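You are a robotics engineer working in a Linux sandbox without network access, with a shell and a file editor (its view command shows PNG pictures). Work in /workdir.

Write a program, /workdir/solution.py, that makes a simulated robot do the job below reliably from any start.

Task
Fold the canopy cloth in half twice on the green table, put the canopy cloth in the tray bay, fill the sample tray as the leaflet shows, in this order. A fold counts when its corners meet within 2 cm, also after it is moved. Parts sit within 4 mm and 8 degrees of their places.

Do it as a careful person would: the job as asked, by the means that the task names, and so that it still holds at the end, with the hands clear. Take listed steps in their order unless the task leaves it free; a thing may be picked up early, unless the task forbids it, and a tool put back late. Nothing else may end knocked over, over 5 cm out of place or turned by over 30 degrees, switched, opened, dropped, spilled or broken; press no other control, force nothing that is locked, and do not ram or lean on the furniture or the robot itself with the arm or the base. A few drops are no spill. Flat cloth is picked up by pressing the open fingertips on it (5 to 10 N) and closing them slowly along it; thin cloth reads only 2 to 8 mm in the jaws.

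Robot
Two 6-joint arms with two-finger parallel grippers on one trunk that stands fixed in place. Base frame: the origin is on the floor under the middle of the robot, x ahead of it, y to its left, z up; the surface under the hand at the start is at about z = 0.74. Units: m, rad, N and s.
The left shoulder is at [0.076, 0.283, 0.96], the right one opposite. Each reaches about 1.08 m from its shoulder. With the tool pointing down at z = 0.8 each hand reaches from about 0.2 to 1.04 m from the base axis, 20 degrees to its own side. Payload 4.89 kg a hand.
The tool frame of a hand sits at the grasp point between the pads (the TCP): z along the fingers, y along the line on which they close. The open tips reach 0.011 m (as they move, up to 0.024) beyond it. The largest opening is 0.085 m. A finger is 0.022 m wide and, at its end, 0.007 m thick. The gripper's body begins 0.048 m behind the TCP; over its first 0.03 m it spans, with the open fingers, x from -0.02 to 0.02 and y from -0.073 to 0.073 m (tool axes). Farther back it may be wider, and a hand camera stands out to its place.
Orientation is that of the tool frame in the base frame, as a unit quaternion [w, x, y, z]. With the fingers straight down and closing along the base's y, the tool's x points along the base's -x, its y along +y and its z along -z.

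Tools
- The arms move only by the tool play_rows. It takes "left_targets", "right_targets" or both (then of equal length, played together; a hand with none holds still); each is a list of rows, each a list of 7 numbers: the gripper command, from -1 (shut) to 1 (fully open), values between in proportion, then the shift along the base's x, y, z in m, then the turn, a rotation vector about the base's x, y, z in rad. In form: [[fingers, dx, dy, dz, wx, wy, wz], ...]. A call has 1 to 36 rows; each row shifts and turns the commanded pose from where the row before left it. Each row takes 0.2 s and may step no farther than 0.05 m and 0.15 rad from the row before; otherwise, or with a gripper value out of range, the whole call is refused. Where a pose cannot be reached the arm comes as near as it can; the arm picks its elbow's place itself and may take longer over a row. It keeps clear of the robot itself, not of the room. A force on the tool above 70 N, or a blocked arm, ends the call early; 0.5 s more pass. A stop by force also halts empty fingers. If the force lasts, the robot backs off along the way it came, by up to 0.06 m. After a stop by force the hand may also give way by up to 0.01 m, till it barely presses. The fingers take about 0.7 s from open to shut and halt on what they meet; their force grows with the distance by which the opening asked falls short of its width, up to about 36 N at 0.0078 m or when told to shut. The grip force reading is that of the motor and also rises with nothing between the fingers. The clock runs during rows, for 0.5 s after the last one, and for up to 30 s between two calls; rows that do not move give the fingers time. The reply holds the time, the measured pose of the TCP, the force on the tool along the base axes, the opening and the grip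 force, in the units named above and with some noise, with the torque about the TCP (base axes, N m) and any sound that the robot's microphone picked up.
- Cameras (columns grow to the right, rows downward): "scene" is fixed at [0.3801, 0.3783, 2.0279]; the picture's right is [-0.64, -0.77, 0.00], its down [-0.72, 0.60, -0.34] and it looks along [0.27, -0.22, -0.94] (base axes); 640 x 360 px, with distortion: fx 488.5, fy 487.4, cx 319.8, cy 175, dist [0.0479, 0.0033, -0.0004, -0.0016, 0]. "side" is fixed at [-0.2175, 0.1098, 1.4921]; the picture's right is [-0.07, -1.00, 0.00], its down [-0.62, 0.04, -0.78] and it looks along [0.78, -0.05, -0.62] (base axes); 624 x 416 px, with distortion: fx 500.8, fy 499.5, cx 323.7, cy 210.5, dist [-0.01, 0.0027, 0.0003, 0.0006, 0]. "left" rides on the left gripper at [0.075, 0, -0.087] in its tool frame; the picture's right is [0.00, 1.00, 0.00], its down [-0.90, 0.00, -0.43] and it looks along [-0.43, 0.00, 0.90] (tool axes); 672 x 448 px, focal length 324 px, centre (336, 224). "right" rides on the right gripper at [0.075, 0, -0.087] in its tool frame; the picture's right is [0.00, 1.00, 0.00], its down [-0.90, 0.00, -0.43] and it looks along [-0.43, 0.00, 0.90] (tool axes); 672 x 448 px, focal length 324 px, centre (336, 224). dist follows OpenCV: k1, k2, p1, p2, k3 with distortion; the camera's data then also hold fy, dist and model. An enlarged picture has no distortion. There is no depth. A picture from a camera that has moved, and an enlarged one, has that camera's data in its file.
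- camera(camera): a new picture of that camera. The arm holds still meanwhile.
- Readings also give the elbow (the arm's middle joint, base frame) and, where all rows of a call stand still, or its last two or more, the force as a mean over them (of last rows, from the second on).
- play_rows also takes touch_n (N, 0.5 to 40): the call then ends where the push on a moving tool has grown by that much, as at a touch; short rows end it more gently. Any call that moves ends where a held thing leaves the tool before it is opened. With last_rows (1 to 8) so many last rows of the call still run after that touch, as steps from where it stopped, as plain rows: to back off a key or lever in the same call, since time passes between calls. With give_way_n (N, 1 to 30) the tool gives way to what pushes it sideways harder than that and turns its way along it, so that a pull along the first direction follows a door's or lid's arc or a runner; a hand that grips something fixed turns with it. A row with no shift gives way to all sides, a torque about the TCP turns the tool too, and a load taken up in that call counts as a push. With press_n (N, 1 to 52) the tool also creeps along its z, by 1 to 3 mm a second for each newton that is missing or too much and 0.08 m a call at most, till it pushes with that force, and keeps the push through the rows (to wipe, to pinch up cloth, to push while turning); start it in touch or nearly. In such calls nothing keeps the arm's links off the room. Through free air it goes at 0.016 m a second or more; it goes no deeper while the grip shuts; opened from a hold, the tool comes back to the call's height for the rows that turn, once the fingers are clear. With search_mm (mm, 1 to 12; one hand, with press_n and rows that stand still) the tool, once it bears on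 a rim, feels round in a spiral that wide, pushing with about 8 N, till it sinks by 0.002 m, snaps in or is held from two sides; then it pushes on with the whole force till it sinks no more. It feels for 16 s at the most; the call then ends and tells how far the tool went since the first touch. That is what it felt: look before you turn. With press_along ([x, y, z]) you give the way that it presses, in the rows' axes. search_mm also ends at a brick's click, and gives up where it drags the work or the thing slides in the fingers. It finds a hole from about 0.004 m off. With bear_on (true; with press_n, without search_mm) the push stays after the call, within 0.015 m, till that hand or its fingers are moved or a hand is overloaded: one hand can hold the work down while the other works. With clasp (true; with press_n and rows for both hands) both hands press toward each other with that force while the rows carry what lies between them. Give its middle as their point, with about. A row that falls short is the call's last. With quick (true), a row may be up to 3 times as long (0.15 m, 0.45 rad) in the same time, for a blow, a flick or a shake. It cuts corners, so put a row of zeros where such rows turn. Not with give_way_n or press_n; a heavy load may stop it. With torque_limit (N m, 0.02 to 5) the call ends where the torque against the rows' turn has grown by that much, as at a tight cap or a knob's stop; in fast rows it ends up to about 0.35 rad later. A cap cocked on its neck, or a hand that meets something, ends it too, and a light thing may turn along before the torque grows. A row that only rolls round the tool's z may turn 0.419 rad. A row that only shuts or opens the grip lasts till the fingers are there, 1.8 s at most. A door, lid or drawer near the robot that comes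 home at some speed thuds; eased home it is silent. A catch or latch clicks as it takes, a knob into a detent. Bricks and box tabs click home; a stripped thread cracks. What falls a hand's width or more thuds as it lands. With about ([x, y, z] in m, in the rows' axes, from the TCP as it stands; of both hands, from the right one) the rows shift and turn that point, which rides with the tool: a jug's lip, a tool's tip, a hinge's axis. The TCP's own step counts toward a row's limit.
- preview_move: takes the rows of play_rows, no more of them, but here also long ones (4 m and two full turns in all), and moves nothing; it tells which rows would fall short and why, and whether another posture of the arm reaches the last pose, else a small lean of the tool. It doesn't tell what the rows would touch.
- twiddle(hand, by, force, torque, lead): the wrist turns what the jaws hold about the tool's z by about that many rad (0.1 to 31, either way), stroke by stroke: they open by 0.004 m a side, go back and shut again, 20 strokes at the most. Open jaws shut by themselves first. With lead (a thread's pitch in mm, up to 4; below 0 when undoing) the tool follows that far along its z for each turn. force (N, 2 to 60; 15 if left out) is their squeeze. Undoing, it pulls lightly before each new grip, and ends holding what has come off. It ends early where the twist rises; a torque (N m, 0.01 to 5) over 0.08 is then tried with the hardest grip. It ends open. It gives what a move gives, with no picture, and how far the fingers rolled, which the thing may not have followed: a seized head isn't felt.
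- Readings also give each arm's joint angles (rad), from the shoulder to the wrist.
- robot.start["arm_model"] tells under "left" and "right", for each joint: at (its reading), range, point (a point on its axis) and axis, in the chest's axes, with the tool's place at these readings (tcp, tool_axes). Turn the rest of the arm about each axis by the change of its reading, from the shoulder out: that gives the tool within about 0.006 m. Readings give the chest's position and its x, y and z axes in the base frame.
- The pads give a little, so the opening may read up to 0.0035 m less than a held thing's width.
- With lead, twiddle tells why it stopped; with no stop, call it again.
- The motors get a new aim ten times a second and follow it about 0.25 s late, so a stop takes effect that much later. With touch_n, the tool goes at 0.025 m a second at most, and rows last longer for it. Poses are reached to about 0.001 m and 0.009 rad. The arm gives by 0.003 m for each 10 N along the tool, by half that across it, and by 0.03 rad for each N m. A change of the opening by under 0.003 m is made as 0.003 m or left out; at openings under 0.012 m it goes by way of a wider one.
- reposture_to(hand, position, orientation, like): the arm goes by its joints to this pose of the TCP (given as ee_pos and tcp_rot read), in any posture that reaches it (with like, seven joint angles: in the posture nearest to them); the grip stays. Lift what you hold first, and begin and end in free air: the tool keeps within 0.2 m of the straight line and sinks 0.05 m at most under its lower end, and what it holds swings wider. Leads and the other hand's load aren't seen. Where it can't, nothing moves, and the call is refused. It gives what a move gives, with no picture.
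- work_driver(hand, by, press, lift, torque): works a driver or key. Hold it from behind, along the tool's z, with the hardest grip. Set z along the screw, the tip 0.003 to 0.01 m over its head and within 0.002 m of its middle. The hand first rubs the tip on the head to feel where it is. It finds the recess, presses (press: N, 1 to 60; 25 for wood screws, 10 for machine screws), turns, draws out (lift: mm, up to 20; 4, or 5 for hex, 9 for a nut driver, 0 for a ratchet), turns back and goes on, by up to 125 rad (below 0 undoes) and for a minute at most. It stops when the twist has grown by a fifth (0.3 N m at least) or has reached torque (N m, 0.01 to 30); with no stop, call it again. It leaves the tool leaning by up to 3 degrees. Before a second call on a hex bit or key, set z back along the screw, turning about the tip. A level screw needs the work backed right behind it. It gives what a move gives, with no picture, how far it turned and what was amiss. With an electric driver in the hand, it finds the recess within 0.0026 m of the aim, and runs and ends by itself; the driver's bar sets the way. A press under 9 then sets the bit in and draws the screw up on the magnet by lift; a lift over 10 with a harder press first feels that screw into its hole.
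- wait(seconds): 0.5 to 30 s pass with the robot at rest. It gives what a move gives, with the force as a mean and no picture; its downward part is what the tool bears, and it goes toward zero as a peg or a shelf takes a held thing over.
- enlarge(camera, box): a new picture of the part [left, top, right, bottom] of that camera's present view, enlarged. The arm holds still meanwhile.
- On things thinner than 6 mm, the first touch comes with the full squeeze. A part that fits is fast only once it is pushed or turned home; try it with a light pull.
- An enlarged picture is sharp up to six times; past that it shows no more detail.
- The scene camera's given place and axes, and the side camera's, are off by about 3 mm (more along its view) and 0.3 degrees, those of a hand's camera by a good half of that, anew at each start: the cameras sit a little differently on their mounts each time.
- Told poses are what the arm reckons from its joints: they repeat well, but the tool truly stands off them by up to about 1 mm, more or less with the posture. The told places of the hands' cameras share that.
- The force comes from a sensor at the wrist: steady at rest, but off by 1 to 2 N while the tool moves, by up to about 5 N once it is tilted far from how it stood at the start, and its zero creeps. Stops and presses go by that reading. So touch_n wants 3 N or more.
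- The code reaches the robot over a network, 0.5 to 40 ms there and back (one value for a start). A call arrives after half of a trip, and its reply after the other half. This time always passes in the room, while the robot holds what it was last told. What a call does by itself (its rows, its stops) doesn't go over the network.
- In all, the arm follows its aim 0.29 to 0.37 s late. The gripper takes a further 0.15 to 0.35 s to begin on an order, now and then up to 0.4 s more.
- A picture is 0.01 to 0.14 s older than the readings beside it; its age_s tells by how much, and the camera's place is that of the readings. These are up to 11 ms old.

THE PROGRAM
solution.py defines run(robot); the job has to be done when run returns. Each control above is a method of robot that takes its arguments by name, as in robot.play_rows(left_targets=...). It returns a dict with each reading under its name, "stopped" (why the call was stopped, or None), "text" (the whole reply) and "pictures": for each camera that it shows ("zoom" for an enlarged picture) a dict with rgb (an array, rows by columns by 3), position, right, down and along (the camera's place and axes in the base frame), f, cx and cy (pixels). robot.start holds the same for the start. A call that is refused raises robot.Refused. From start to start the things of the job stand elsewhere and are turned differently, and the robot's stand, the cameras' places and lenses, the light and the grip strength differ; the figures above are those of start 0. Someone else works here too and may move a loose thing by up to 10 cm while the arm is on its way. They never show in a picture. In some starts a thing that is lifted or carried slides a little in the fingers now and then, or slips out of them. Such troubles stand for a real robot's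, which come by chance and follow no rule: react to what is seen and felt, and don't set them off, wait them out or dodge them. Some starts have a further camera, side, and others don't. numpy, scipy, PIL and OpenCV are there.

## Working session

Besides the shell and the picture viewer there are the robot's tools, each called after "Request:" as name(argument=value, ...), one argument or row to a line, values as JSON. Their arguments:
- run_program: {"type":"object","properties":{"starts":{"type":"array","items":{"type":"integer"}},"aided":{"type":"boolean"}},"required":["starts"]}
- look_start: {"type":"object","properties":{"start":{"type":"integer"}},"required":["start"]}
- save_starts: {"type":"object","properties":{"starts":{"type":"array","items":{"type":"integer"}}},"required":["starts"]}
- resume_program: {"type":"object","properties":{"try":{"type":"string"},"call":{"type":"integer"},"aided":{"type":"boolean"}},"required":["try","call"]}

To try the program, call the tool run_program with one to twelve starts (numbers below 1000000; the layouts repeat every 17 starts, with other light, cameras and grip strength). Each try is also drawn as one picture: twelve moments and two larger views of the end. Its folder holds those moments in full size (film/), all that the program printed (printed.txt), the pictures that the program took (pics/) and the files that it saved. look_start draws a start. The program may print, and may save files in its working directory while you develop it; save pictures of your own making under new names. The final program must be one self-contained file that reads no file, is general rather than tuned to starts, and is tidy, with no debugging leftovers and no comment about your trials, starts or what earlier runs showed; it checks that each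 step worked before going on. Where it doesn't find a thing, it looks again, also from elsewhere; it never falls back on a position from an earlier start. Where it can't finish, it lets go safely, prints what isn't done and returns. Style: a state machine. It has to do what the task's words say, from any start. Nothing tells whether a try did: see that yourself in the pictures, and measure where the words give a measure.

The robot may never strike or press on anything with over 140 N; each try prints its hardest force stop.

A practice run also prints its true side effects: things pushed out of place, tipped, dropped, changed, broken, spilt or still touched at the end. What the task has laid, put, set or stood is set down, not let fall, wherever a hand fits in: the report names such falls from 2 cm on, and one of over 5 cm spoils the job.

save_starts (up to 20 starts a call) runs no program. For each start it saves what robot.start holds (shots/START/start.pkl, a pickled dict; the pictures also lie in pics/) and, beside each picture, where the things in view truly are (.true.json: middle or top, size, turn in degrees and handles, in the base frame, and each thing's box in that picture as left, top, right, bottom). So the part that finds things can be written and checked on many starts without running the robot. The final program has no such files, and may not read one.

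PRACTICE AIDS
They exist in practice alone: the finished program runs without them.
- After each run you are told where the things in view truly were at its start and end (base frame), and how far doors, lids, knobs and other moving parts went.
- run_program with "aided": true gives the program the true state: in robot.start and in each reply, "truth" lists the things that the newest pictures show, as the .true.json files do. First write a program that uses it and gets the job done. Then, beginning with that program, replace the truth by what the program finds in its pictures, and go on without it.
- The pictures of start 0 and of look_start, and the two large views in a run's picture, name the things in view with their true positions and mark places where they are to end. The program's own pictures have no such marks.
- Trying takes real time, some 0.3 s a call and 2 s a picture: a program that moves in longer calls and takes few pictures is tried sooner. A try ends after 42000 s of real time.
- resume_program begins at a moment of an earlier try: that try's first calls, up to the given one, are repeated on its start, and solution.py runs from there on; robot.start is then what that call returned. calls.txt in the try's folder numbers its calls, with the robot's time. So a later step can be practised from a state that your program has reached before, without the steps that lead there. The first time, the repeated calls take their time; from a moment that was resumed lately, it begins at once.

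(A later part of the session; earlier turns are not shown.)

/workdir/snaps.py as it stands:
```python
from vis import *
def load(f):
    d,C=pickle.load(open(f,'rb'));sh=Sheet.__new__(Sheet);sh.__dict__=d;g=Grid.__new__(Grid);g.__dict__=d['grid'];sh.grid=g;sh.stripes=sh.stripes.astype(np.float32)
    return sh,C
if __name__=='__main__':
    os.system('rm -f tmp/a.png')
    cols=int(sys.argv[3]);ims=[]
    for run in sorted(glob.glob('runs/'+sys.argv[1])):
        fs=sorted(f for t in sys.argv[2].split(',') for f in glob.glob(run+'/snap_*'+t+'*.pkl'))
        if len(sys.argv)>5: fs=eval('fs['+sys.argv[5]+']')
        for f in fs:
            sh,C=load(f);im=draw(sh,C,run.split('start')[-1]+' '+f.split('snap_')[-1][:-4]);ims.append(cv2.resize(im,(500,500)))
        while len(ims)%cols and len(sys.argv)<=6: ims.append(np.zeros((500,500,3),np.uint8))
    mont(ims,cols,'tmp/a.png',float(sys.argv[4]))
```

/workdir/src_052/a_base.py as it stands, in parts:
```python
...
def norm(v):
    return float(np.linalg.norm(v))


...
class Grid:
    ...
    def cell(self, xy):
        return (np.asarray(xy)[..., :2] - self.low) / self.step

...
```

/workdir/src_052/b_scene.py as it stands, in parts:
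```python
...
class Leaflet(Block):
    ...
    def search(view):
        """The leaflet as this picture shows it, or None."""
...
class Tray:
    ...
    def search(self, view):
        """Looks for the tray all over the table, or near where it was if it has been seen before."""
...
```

View /workdir/tmp/a.png

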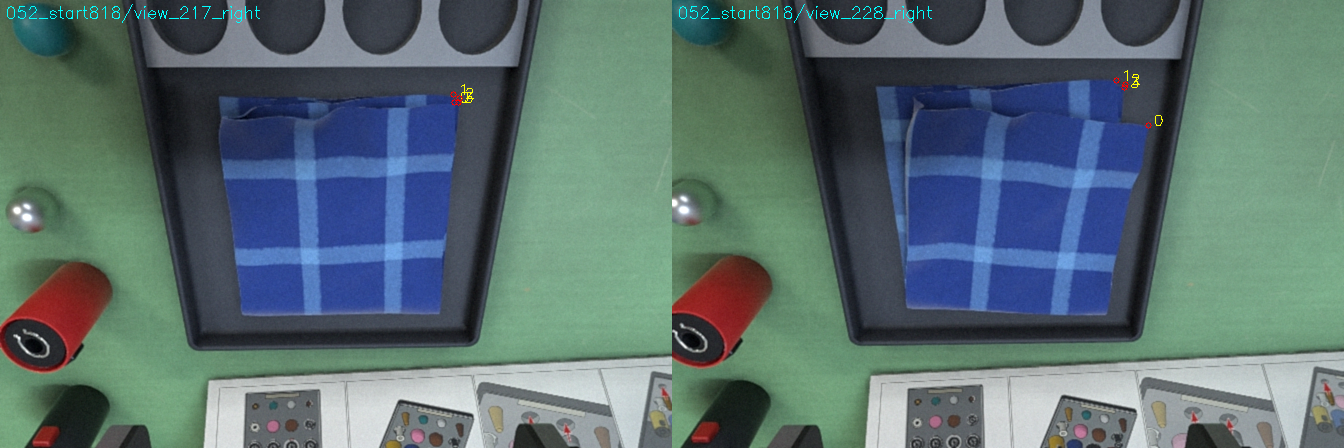

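```bash
cd /workdir && cat > steps.py <<'E'
import sys,glob,re
for run in sys.argv[1:]:
  for d in sorted(glob.glob('runs/%s_start*'%run)):
    out=[]
    for l in open(d+'/notes.txt'):
        m=re.search(r'SNAP (\S+) .*top(\d+) pairs\[(\d+), (\d+), (\d+)\]',l)
        if m and not m.group(1).endswith('inspect_flat'):
            t=m.group(1); t={'fold_once-inspect_strip':'strip','bring_to_edge-inspect_edge':'edge','fold_again-inspect_packet':'f2','inspect_packet-pat_packet':'pat','stow-inspect_bay':'bay'}.get(t,t)
            out.append('%s:%s'%(t,m.group(5) if int(m.group(5))<200 else m.group(3)+','+m.group(4)))
    print(d[5:],' '.join(out))
E
python steps.py 042 043 047 052
```

```text
042_start510 strip:8,11 edge:9,21 f2:36 edge:34 edge:39 bay:28 bay:24
042_start511 inspect_flat-turn_over:73,83 strip:2,10 edge:2,12 f2:19 edge:19 bay:17 bay:16
042_start512 strip:3,7 edge:3,8 f2:11 edge:11 bay:9 bay:9
042_start513 strip:6,6 edge:7,10 f2:16 edge:17 bay:15 bay:13
042_start514 strip:5,15 edge:5,21 f2:22 edge:21 bay:14 bay:15
042_start515 inspect_flat-turn_over:89,93 strip:14,18 edge:15,22 edge:17,22 f2:36 edge:39 bay:38 bay:26
042_start516 inspect_flat-turn_over:69,72 strip:3,6 edge:4,6 f2:23 edge:26 bay:17 bay:16
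042_start517 inspect_flat-turn_over:67,79 strip:3,23 edge:4,21 f2:36 edge:39 bay:35 bay:26
042_start518 strip:13,20 edge:13,20 f2:19 edge:20 bay:16 bay:12
042_start521 inspect_flat-turn_over:69,69 strip:2,4 edge:1,4 f2:13 edge:9 bay:12 bay:12
042_start523 inspect_flat-turn_over:83,87 inspect_flat-turn_over:75,96 strip:9,14 edge:9,13 f2:32 edge:35 bay:32 bay:30
042_start526 inspect_flat-turn_over:71,75 strip:5,12 edge:6,14 f2:23 edge:24 bay:21 bay:20
043_start612 inspect_flat-turn_over:73,78 strip:5,5 edge:5,15 f2:25 edge:27 bay:22 bay:24
043_start613 strip:13,16 edge:13,14 f2:15 edge:15 bay:16 bay:17
043_start614 strip:3,8 edge:6,8 f2:10 edge:11 bay:9 bay:9
043_start615 inspect_flat-turn_over:74,85
043_start616 strip:3,6 edge:5,5 f2:9 edge:12 bay:8 bay:8
043_start617 strip:7,9 edge:9,25 f2:165 strip:6,9 edge:8,16 f2:25 edge:21 bay:19 bay:17
043_start619 inspect_flat-turn_over:69,70 strip:5,7 edge:5,14 f2:11 edge:10 bay:10 bay:5
043_start621 inspect_flat-turn_over:68,81 strip:13,20 edge:15,19 f2:22 edge:22 bay:22 bay:20
043_start622 inspect_flat-turn_over:67,79 strip:6,8 edge:5,9 f2:27 edge:27 bay:24 bay:20
043_start624 strip:5,17 edge:5,25 f2:30 edge:30 bay:29 bay:26
043_start626 strip:9,12 edge:10,11 f2:11 edge:12 bay:12 bay:11
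043_start627 strip:5,9 edge:6,9 f2:18 edge:18 bay:18 bay:19
047_start714 inspect_flat-turn_over:66,74 strip:7,19 edge:8,19 f2:12 edge:16 bend_corners-inspect_edge:21 edge:16 bay:121 bay:112
047_start715 
047_start717 strip:10,14 edge:9,12 f2:15 edge:18 bend_corners-inspect_edge:16 edge:14 bay:12 bay:10
047_start719 strip:9,13 edge:8,13 f2:22 edge:29 bend_corners-inspect_edge:33 edge:27 bay:27 bay:28
047_start720 inspect_flat-turn_over:69,74 strip:2,11 edge:2,20 f2:30 edge:32 bend_corners-inspect_edge:31 edge:31 bay:89 bay:93
047_start721 strip:11,18 edge:9,18 f2:23 edge:28 bend_corners-inspect_edge:27 edge:21 bay:19 bay:19
047_start722 inspect_flat-turn_over:54,90 strip:7,30 edge:9,30 f2:36 edge:39 bend_corners-inspect_edge:39 edge:41 bay:44 bay:43
047_start723 inspect_flat-turn_over:68,90 strip:10,17 edge:10,25 f2:13 edge:15 bend_corners-inspect_edge:16 edge:16 bay:15 bay:15
047_start725 inspect_flat-turn_over:77,82 inspect_flat-turn_over:70,83 strip:12,26 edge:10,20 f2:10 edge:12 bend_corners-inspect_edge:14 edge:15 bay:35 bay:37
047_start727 strip:12,17 edge:10,11 f2:9 edge:11 bend_corners-inspect_edge:17 edge:14 bay:11 bay:10
047_start728 strip:4,8 edge:5,11 f2:7 edge:11 bend_corners-inspect_edge:12 edge:11 bay:11 bay:10
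047_start730 inspect_flat-turn_over:66,95 strip:6,15 edge:8,20 f2:16 edge:18 bend_corners-inspect_edge:14 edge:14 bay:14 bay:8
052_start816 inspect_flat-turn_over:32,72 choose_fold-turn_over:66,72 strip:4,7 edge:5,6 f2:19 pat:14 edge:14 bay:19 bay:15
052_start817 choose_fold-turn_over:70,72 strip:2,5 edge:5,14 f2:13 pat:10 edge:10 bay:11 bay:9
052_start818 strip:11,14 edge:13,19 f2:8 pat:9 edge:10 bay:6 bay:33
052_start819 choose_fold-turn_over:72,74 choose_fold-turn_over:74,74 strip:3,8 edge:6,6 f2:8 pat:9 edge:11 bay:9 bay:9
052_start820 strip:9,17 edge:8,30 f2:15 pat:12 edge:13 bay:6 bay:7
052_start821 inspect_flat-turn_over:11,83 strip:14,16 edge:12,17 f2:19 pat:20 edge:23 bay:26 bay:25
052_start822 inspect_flat-turn_over:77,96 strip:10,13 edge:11,13 f2:158
052_start823 inspect_flat-turn_over:72,74 strip:6,6 edge:5,11 f2:9 pat:6 edge:8 bay:11 bay:10
052_start824 choose_fold-turn_over:71,72 inspect_flat-turn_over:78,81 choose_fold-turn_over:69,70 strip:6,6 edge:6,6 f2:9 pat:6 edge:8 bay:10 bay:10
052_start825 strip:3,9 edge:8,9 f2:14 pat:11 edge:20 bay:13 bay:11
052_start830 strip:9,11 edge:10,11 f2:9 pat:8 edge:10 bay:8 bay:8
052_start831 inspect_flat-turn_over:70,71 strip:12,17 edge:10,15 edge:10,15 f2:16 pat:17 edge:16 bay:17 bay:17
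```

```bash
cd /workdir && cat f1.py vis.py; for s in 821 831 822; do grep "SNAP\|HEIGHT\|CENTRE\|PINCHED" runs/052_start$s/notes.txt | grep -B7 -A7 "inspect_strip" | cut -c1-240; echo; done
```

```text
import sys,re,ast,glob,numpy as np
# first fold: pinch error from the true middle, draw of the corners at the pinch, and offsets (top - bottom) in the strip
g=lambda l:np.array(ast.literal_eval(l[l.index('[['):l.index(']]')+2]),float)
for f in sorted(glob.glob('runs/%s/notes.txt'%sys.argv[1])):
    P=open(f).read().split('STATE fold_once')
    for a,b in zip(P,P[1:]):
        L=b.split('\n');s=[l for l in L if 'SNAP' in l];p=[l for l in L if 'PINCHED' in l]
        if not s or 'strip' not in s[0] or not p: continue
        C=g([l for l in a.split('\n') if 'SNAP' in l][-1]);o=np.argsort(np.arctan2(*(C-C.mean(0))[:,1::-1].T));C=C[o,:2];Q=g(p[0])[o,:2];S=g(s[0])[o,:2]
        pl=[l for l in L[:L.index(p[0])] if 'press_n' in l][-1];T={m[0]:np.array(m[1].split(),float)[:2] for m in re.findall(r" ([lr]) \[(.*?)\]",pl)}
        W=re.findall(r" w([\d.]+)",pl)
        ml,mr=(C[0]+C[3])/2,(C[1]+C[2])/2;u=(mr-ml)/np.linalg.norm(mr-ml);R=np.array([u,[-u[1],u[0]]])
        lean=[np.linalg.norm(np.array(re.search(r'lean \[(.*?)\]',l)[1].split(),float)) for l in L if 'CENTRE' in l][:2]
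        D=(Q-C)@R.T;sh=((C[3]-C[0])@R.T)[0],((C[2]-C[1])@R.T)[0];sq=((Q[3]-Q[0])@R.T)[0],((Q[2]-Q[1])@R.T)[0]
        print(f[5:17],'slant%5.2f'%np.arctan2(u[1],u[0]),'lean %.1f %.1f'%tuple(lean),'w',*W,'err %3d %3d'%(((T['l']-ml)@R.T)[1],((T['r']-ml)@R.T)[1]),'| draw L %3d %3d R %3d %3d'%(D[0,1],-D[3,1],D[1,1],-D[2,1]),'| shear %3d %3d > %3d %3d'%(sh+sq),'| strip L %3d,%3d R %3d,%3d'%(*(S[3]-S[0]),*(S[2]-S[1])))
from kite import *
G=load_src('a_base.py','b_scene.py','c_sheet.py');globals().update(G)
def draw(sh,C=None,label=''):
    im=sh.rgb[...,::-1].copy();g=sh.grid
    P=lambda p:tuple(int(round(x)) for x in g.cell(p))
    T=[]
    if sh.found:
        cv2.polylines(im,[g.cell(sh.outline).round().astype(np.int32)],True,(255,255,255),1)
        T=sh.tips()
        for t in T:
            for e in t.edges: cv2.line(im,P(t.xy),P(t.xy+0.025*e),(0,255,255),1)
    if C is not None:
        for p in C: cv2.circle(im,P(p),4,(0,0,255),-1)
    im=im[::-1].copy()
    for t in T:
        x,y=P(t.xy-0.015*t.inward);cv2.putText(im,'%d'%(t.likeness*100),(x-10,im.shape[0]-y+5),0,0.6,(0,0,0) if t.likeness<.5 else (0,0,255),2)
    cv2.putText(im,label+' %.2f'%(sh.area/.28**2),(5,18),0,0.6,(255,255,0),2)
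    return im
if __name__=='__main__':
    ims=[]
    for f,v,C in items(sys.argv[1]):
        sh=Sheet(v,C.mean(0),0.22);ims.append(draw(sh,C,f[9:-9].replace('/pics','')))
    mont(ims,int(sys.argv[2]),'tmp/a.png',float(sys.argv[3]))
273 582 SNAP smooth-inspect_flat [[-191, -308, 1], [81, -282, 6], [81, -18, 1], [-187, -31, 1]] top16 pairs[265, 268, 398] area0.92 sides [265. 261. 269. 275.] flaws [8. 3. 5. 5.]
283 605 SNAP square_up-inspect_flat [[-201, -297, 1], [76, -283, 6], [75, -8, 1], [-203, -20, 1]] top9 pairs[274, 277, 399] area0.96 sides [269. 271. 282. 276.] flaws [7. 2. 5. 4.]
293 626 SNAP square_up-inspect_flat [[-208, -288, 1], [75, -281, 6], [66, -2, 1], [-212, -12, 1]] top8 pairs[276, 278, 396] area0.99 sides [275. 279. 281. 275.] flaws [6. 2. 4. 4.]
297 634 HEIGHT 3 3.6 1.0
299 642 CENTRE [-0.   0.6  0. ] lean [0. 0.] [[-208, -288, 1], [75, -281, 6], [66, -2, 1], [-212, -12, 1]] top8 pairs[276, 278, 396]
300 642 CENTRE [-0.1  3.   0. ] lean [-0.48  -0.019] [[-208, -288, 1], [75, -281, 6], [66, -2, 1], [-212, -12, 1]] top8 pairs[276, 278, 396]
307 651 PINCHED [[-209, -274, 1], [73, -266, 5], [68, -14, 2], [-212, -25, 1]] top30 pairs[250, 252, 380]
314 672 SNAP fold_once-inspect_strip [[-201, -327, 1], [80, -331, 9], [93, -326, 2], [-190, -336, 1]] top17 pairs[14, 16, 295] area0.50 sides [283. 137. 281. 141.] flaws 
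322 690 SNAP bring_to_edge-inspect_edge [[68, -365, -17], [77, -92, 9], [71, -78, 2], [75, -357, -12]] top16 pairs[12, 17, 288] area0.48 sides [141. 279. 139. 263.] flaws 
344 723 SNAP fold_again-inspect_packet [[77, -187, 13], [79, -199, 7], [75, -189, 1], [85, -202, 10]] top21 pairs[7, 12, 19] area0.26 sides [145. 137. 146. 146.] flaws 
355 742 SNAP inspect_packet-pat_packet [[75, -181, 10], [78, -192, 6], [72, -182, 1], [87, -194, 9]] top18 pairs[9, 10, 20] area0.26 sides [143. 138. 148. 145.] flaws 
363 762 SNAP bring_to_edge-inspect_edge [[-63, -368, 4], [-66, -357, 0], [-60, -362, -11], [-74, -355, 6]] top18 pairs[10, 12, 23] area0.27 sides [148. 146. 144. 140.] flaws 
384 798 SNAP stow-inspect_bay [[157, -99, 18], [155, -92, 13], [162, -102, 6], [144, -85, 14]] top23 pairs[8, 13, 26] area0.28 sides [153. 143. 146. 144.] flaws 
395 817 SNAP stow-inspect_bay [[157, -101, 15], [154, -96, 11], [161, -104, 6], [143, -89, 14]] top23 pairs[7, 10, 25] area0.28 sides [154. 143. 146. 146.] flaws 

313 646 SNAP smooth-inspect_flat [[-203, -316, 1], [80, -296, 8], [66, -17, 1], [-216, -36, 2]] top8 pairs[280, 280, 402] area0.99 sides [272. 275. 286. 278.] flaws [7. 3. 3. 2.]
320 659 SNAP smooth-inspect_flat [[-201, -317, 1], [80, -296, 8], [66, -17, 1], [-217, -39, 2]] top8 pairs[278, 279, 402] area0.99 sides [271. 274. 286. 279.] flaws [8. 3. 3. 2.]
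330 680 SNAP square_up-inspect_flat [[-205, -313, 1], [79, -295, 8], [61, -15, 1], [-222, -36, 2]] top8 pairs[278, 281, 400] area1.00 sides [275. 277. 285. 279.] flaws [8. 2. 4. 2.]
334 685 HEIGHT 3 3.3 2.0
336 689 CENTRE [ 0.1 -1.   0. ] lean [0. 0.] [[-205, -313, 1], [79, -295, 8], [61, -15, 1], [-222, -36, 2]] top8 pairs[278, 281, 400]
337 689 CENTRE [-0.2  2.8  0. ] lean [-0.239 -0.017] [[-205, -313, 1], [79, -295, 8], [61, -15, 1], [-222, -36, 2]] top8 pairs[278, 281, 400]
344 707 PINCHED [[-204, -299, 1], [77, -280, 8], [65, -32, 1], [-220, -50, 2]] top28 pairs[248, 249, 379]
351 728 SNAP fold_once-inspect_strip [[-199, -326, 1], [78, -333, 10], [91, -337, -1], [-198, -338, -1]] top14 pairs[12, 17, 290] area0.50 sides [285. 134. 282. 140.] flaws 
359 745 SNAP bring_to_edge-inspect_edge [[55, -349, -11], [89, -79, 11], [94, -67, 3], [65, -349, -15]] top14 pairs[10, 15, 285] area0.50 sides [141. 279. 136. 279.] flaws 
365 755 SNAP bring_to_edge-inspect_edge [[62, -347, -8], [77, -75, 11], [82, -63, 3], [71, -345, -12]] top13 pairs[10, 15, 285] area0.50 sides [141. 279. 137. 282.] flaws 
387 788 SNAP fold_again-inspect_packet [[71, -174, 13], [73, -182, 10], [80, -174, 3], [83, -183, 9]] top22 pairs[9, 10, 16] area0.26 sides [141. 136. 143. 140.] flaws 
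398 806 SNAP inspect_packet-pat_packet [[69, -166, 9], [73, -175, 8], [78, -168, 3], [84, -174, 7]] top21 pairs[10, 10, 17] area0.26 sides [140. 136. 146. 141.] flaws 
406 825 SNAP bring_to_edge-inspect_edge [[-60, -351, 6], [-61, -343, 3], [-67, -347, -7], [-73, -342, 5]] top21 pairs[9, 12, 16] area0.26 sides [146. 141. 140. 138.] flaws 
427 861 SNAP stow-inspect_bay [[161, -84, 15], [159, -80, 14], [154, -86, 8], [146, -75, 15]] top25 pairs[5, 10, 17] area0.27 sides [150. 143. 143. 147.] flaws 
438 879 SNAP stow-inspect_bay [[161, -88, 13], [158, -84, 13], [154, -89, 8], [146, -79, 14]] top26 pairs[5, 9, 17] area0.27 sides [150. 142. 144. 147.] flaws 

316 680 SNAP smooth-inspect_flat [[-219, -311, 1], [58, -302, 14], [47, -26, 1], [-221, -35, 1]] top14 pairs[268, 276, 390] area0.98 sides [283. 284. 271. 270.] flaws [8. 9. 6. 4.]
323 692 SNAP smooth-inspect_flat [[-218, -313, 1], [58, -302, 13], [47, -26, 1], [-221, -38, 1]] top13 pairs[268, 275, 391] area0.98 sides [279. 283. 272. 270.] flaws [8. 8. 6. 5.]
330 704 SNAP smooth-inspect_flat [[-218, -313, 1], [61, -303, 13], [47, -26, 1], [-221, -38, 1]] top13 pairs[268, 275, 391] area0.98 sides [280. 283. 272. 270.] flaws [7. 7. 6. 5.]
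334 710 HEIGHT 3 2.4 1.0
336 715 CENTRE [ 0.  -0.3  0. ] lean [0. 0.] [[-218, -313, 1], [61, -303, 13], [47, -26, 1], [-221, -38, 1]] top13 pairs[268, 275, 391]
337 715 CENTRE [-0.   1.2  0. ] lean [0. 0.] [[-218, -313, 1], [61, -303, 13], [47, -26, 1], [-221, -38, 1]] top13 pairs[268, 275, 391]
344 723 PINCHED [[-218, -298, 1], [61, -289, 13], [50, -41, 1], [-223, -52, 1]] top29 pairs[246, 249, 371]
351 744 SNAP fold_once-inspect_strip [[-192, -327, 1], [86, -330, 16], [87, -336, 4], [-187, -335, 4]] top16 pairs[10, 13, 279] area0.50 sides [275. 140. 283. 140.] flaws 
359 761 SNAP bring_to_edge-inspect_edge [[-48, -355, -16], [-41, -87, 16], [-35, -86, 4], [-39, -354, -10]] top16 pairs[11, 13, 270] area0.49 sides [137. 267. 141. 281.] flaws 
381 793 SNAP fold_again-inspect_packet [[-49, -192, 25], [-42, -194, 16], [-38, -190, 3], [6, -338, 0]] top26 pairs[12, 14, 158] area0.30 sides [167. 184. 134. 146.] flaws 
383 795 SNAP inspect_packet-inspect_flat [[-49, -192, 25], [-42, -194, 16], [-38, -190, 3], [6, -338, 0]] top26 pairs[12, 14, 158] area0.30 sides [163. 184. 134. 144.] flaws 
389 810 SNAP spread-inspect_flat [[-74, -44, 24], [-70, -38, 16], [-73, -33, 3], [81, -18, 1]] top24 pairs[11, 14, 159] area0.33 sides [138. 170. 204. 139.] flaws 
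395 822 SNAP spread-inspect_flat [[-50, -40, 25], [-45, -37, 16], [-44, -31, 4], [91, -111, 1]] top25 pairs[11, 13, 159] area0.33 sides [170. 203. 138. 138.] flaws 
414 868 SNAP spread-inspect_flat [[-60, -173, 19], [-223, -98, 0], [-228, -114, 3], [34, -50, 1]] top36 pairs[17, 156, 270] area0.33 sides [195. 173. 285.  51.] flaws 
420 884 SNAP spread-inspect_flat [[100, -109, 17], [50, -283, 0], [68, -285, 4], [7, -32, 1]] top34 pairs[19, 121, 261] area0.32 sides [ 59. 164. 202. 314.] flaws 
```

```bash
cd /workdir && python f1.py '052*'; python f1.py '047*'; for d in runs/052_start*; do echo ${d:14} $(grep -o "SQ-\?[0-9]*\|FLIP\|P[0-9]" $d/printed.txt | tr '\n' ' '); done;  for d in runs/047_start*; do echo ${d:14} $(grep -o "SQ-\?[0-9]*\|FLIP\|P[0-9]" $d/printed.txt | tr '\n' ' '); done; python snaps.py '052_start*' inspect_strip 4 0.8 '0:1'
```

```text
052_start816 slant 0.06 lean 0.0 0.2 w 1.9 1.6 err   0   1 | draw L  14  14 R  14  13 | shear  -1  -2 >  -1   0 | strip L  -1, -2 R   6,  4
052_start817 slant 0.00 lean 0.0 0.2 w 1.9 1.7 err   2   2 | draw L  12  11 R  13  11 | shear  -2   0 >  -5  -1 | strip L  -4, -3 R  -2,  0
052_start818 slant 0.05 lean 0.0 0.0 w 1.5 1.5 err   0   0 | draw L  17  12 R  12  12 | shear   3  -3 >   0   0 | strip L  -5, -4 R   0, -3
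052_start819 slant 0.06 lean 0.0 0.3 w 2.0 1.6 err   0   0 | draw L  15  14 R  15  15 | shear   7  -1 >   2   0 | strip L   0, -2 R   0, -3
052_start820 slant-0.04 lean 0.0 0.0 w 1.9 1.9 err   0   0 | draw L  14  13 R  13  12 | shear  -2  -5 >  -4  -3 | strip L  -7, -4 R  -5, -1
052_start821 slant 0.03 lean 0.0 0.5 w 2.1 1.5 err  -1   2 | draw L  14  12 R  15  12 | shear   4   0 >   4   2 | strip L  11, -9 R  13,  5
052_start822 slant 0.04 lean 0.0 0.0 w 2.0 2.0 err  -2  -2 | draw L  14  13 R  13  15 | shear   8  -2 >   4  -1 | strip L   5, -8 R   1, -6
052_start823 slant-0.01 lean 0.0 0.3 w 2.0 1.7 err   0   2 | draw L  14  13 R  14  11 | shear   0   0 >   0   1 | strip L  -1,  0 R   6,  1
052_start824 slant 0.02 lean 0.0 0.2 w 2.2 1.4 err   2   1 | draw L  15  12 R  13  13 | shear   0   6 >   1   7 | strip L   0, -2 R   6, -1
052_start825 slant 0.10 lean 0.0 0.4 w 1.5 1.5 err  -1  -1 | draw L  14  15 R  13  14 | shear   3  -1 >   3  -1 | strip L   6,  5 R  -2,  2
052_start830 slant-0.05 lean 0.0 0.2 w 2.0 1.6 err   2   1 | draw L  14  10 R  13  12 | shear  -6   0 >  -7   4 | strip L  -9, -1 R   3, -2
052_start831 slant 0.07 lean 0.0 0.2 w 1.9 1.6 err  -2   0 | draw L  13  14 R  15  17 | shear   2   1 >   1   5 | strip L   1,-12 R  13, -4
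047_start714 slant 0.13 lean 0.0 0.2 w 11.9 11.9 err   0   0 | draw L  16  14 R  13  27 | shear  -2  -5 >   0   0 | strip L  -1, -4 R   0,  3
047_start717 slant 0.06 lean 0.0 0.2 w 12.0 11.5 err   2   0 | draw L  14  12 R  24  22 | shear  -4   0 >   2   5 | strip L   4,  1 R  10,  1
047_start719 slant 0.04 lean 0.0 0.4 w 11.2 11.2 err  -1   4 | draw L  16  15 R  32  23 | shear   1  -2 >   3   0 | strip L   6, -7 R  10,  0
047_start720 slant 0.05 lean 0.0 0.0 w 12.0 12.0 err   2   1 | draw L  14  13 R  15  14 | shear   4   0 >   4  -1 | strip L  -4,  3 R  -1, -2
047_start721 slant 0.06 lean 0.0 0.2 w 11.7 12.1 err  -1   2 | draw L  15  13 R  15  22 | shear  -2  -1 >   1   4 | strip L   7, -9 R  13, 12
047_start722 slant 0.01 lean 0.0 0.2 w 11.2 12.0 err   0  -3 | draw L  15  14 R  14  22 | shear  -3   3 >   0  12 | strip L   4, -1 R  17, 24
047_start723 slant 0.03 lean 0.0 0.2 w 12.7 12.5 err  -2   1 | draw L  16  13 R  17  12 | shear  -3   4 >  -5   0 | strip L  -6,-10 R   8, -6
047_start725 slant-0.06 lean 0.0 0.0 w 11.5 12.0 err  -1   0 | draw L  15  12 R  14  15 | shear  -8  -3 >  -6  -2 | strip L -20, -8 R  -2,  1
047_start727 slant-0.09 lean 0.0 0.0 w 12.2 12.2 err   1   0 | draw L  15  14 R  16  15 | shear   5  -1 >   5  -1 | strip L  -4,  6 R  -6, -1
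047_start728 slant 0.02 lean 0.0 0.2 w 10.8 11.2 err   0   0 | draw L  13  14 R  17  14 | shear   0   0 >  -1   2 | strip L  -2,  0 R   3, -2
047_start730 slant 0.03 lean 0.0 0.3 w 12.3 11.5 err   0   2 | draw L  14  14 R  16  20 | shear  -2  -1 >  -2   1 | strip L  -1, -5 R   5,  4
816 P2 P2 P1 P2 P1 P2 FLIP P2 P2 SQ-35 SQ-11 FLIP P2 SQ9
817 P2 P2 P2 SQ6 FLIP P2
818 P1 P2 P2 SQ-12
819 P2 P1 P2 P2 P2 P2 FLIP P2 SQ-6 FLIP P2 SQ-5
820 P2 P1 P2 P2 SQ-5
821 P2 P2 FLIP P2 P2 P2 SQ30 SQ15
822 P1 P2 P2 P2 P2 P2 FLIP P2 P2 P2 P2
823 P2 P2 FLIP P2 SQ5
824 P2 P2 P2 P2 SQ-5 FLIP P2 FLIP P2 FLIP P2
825 P2 P2 SQ-12
830 P2 P2 P2
831 P2 P2 FLIP P2 P2 P2 SQ6
714 P2 P1 P2 P2 FLIP P2
715 P2 P1 P2 P2 P1 P2 P2 P2 P1 P2 P2 P2
717 P2 P1 P2 P2 P2 P2 P1 P2 P2 SQ18
719 P2 P2 P2 P2 SQ7
720 P2 P2 FLIP P2 SQ-13
721 P2 P2 P2
722 P2 P2 P2 P2 FLIP P2 SQ11
723 P2 P2 FLIP P2
725 P2 P2 FLIP P2 FLIP P2 SQ-10
727 P2 P2 SQ-11
728 P2 P2 SQ11
730 P1 P2 P2 FLIP P2 SQ13
```

View /workdir/tmp/a.png

```text
read_image /workdir/tmp/a.png failed: ret.returncode=1, ret.stderr=b'convert: the picture is 1600x4800 pixels; each side may be at most 4096\n'
```

```bash
cd /workdir && cat > strips.py <<'E'
# strips.py 'run*' tag cols : tight crops of snaps with true corners
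from snaps import *
ims=[]
for run in sorted(glob.glob('runs/'+sys.argv[1])):
    for f in sorted(glob.glob(run+'/snap_*'+sys.argv[2]+'*.pkl'))[:1]:
        sh,C=load(f);g=sh.grid;S=float(sys.argv[4]);W,H=eval(sys.argv[5])
        c=g.cell(sh.middle).round().astype(int);im=cv2.resize(sh.rgb[c[1]-H:c[1]+H,c[0]-W:c[0]+W,::-1],None,fx=S,fy=S,interpolation=cv2.INTER_CUBIC)
        for p in C: cv2.circle(im,tuple(int(x) for x in (g.cell(p)-c+[W,H]+.5)*S),2,(0,0,255),-1)
        im=im[::-1].copy();cv2.putText(im,run[14:],(5,18),0,0.6,(255,255,0),2);ims.append(im)
n=int(sys.argv[3])
while len(ims)%n: ims.append(0*ims[0])
cv2.imwrite('tmp/a.png',np.vstack([np.hstack(ims[k:k+n]) for k in range(0,len(ims),n)]))
E
python strips.py '052_start*' inspect_strip 3 1.8 160,90
```

```text
(no output)
```

View /workdir/tmp/a.png

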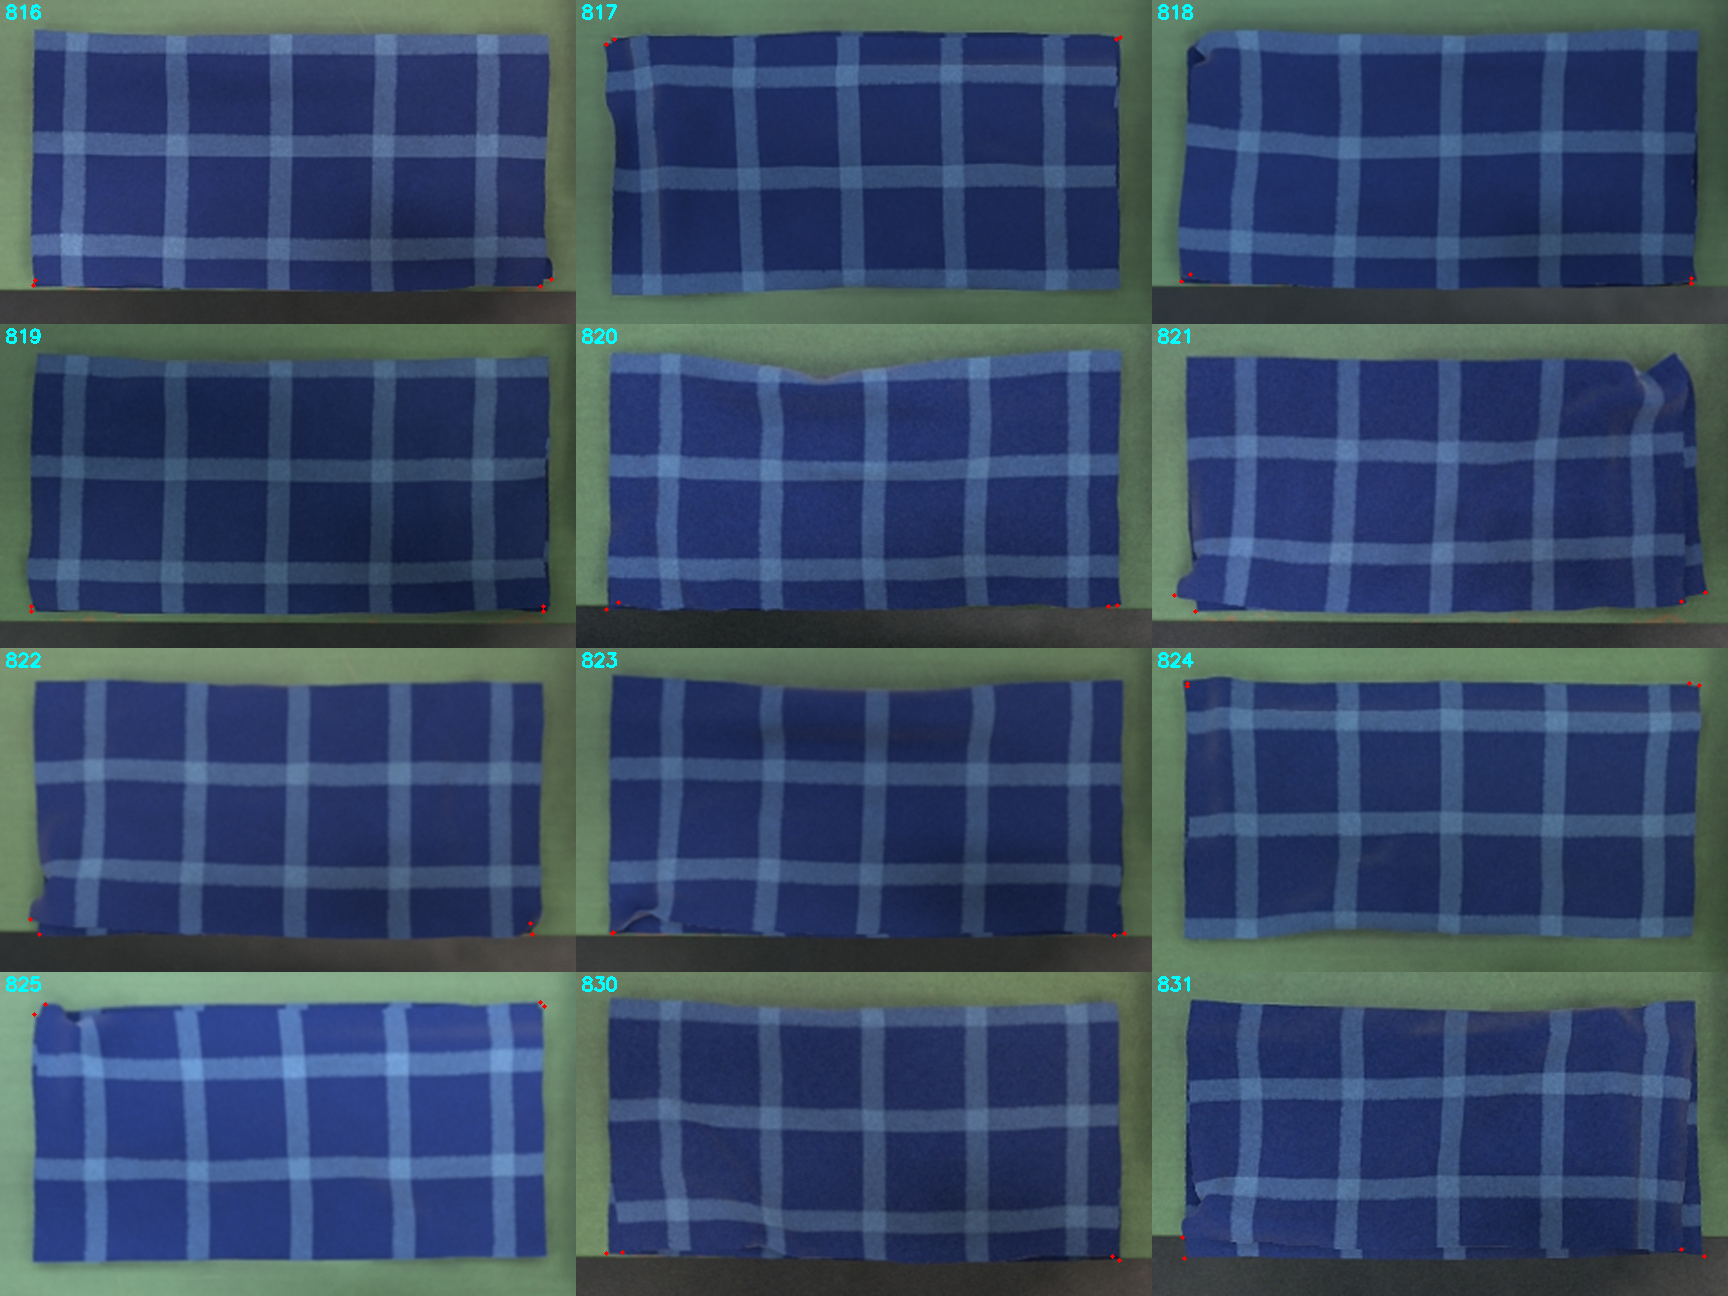

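```bash
cd /workdir && cat > packs.py <<'E'
# packs.py runs tag cols scale W,H [index]: crops of packet snaps sorted by the true corner gap
from snaps import *
def gap(C): return np.linalg.norm(C[:,None]-C,axis=-1).max()*1000
if __name__=='__main__':
  ims=[]
  for run in sorted(r for t in sys.argv[1].split(',') for r in glob.glob('runs/%s_*'%t)):
    for f in eval("sorted(glob.glob(run+'/snap_*'+sys.argv[2]+'*.pkl'))[%s]"%sys.argv[6]):
        sh,C=load(f);g=sh.grid;S=float(sys.argv[4]);W,H=eval(sys.argv[5])
        if gap(C)>60: continue
        c=g.cell(sh.middle).round().astype(int);im=cv2.resize(sh.rgb[c[1]-H:c[1]+H,c[0]-W:c[0]+W,::-1],None,fx=S,fy=S,interpolation=cv2.INTER_CUBIC)
        im=np.clip(im*(150/np.median(im[...,0][im.shape[0]//3:-im.shape[0]//3,im.shape[1]//3:-im.shape[1]//3])),0,255).astype(np.uint8)
        for p in C: cv2.circle(im,tuple(int(x) for x in (g.cell(p)-c+[W,H]+.5)*S),2,(0,0,255),-1)
        im=im[::-1].copy();cv2.putText(im,'%s %d z%d'%(run[14:],gap(C),np.ptp(C[:,2])*1000),(5,18),0,0.6,(255,255,0),2);ims.append((gap(C),im))
  ims=[i for _,i in sorted(ims,key=lambda e:e[0])];n=int(sys.argv[3])
  while len(ims)%n: ims.append(0*ims[0])
  cv2.imwrite('tmp/a.png',np.vstack([np.hstack(ims[k:k+n]) for k in range(0,len(ims),n)]))
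E
python packs.py 042,043,047,052 inspect_bay 8 1.3 92,92 -1:
```

```text
(no output)
```

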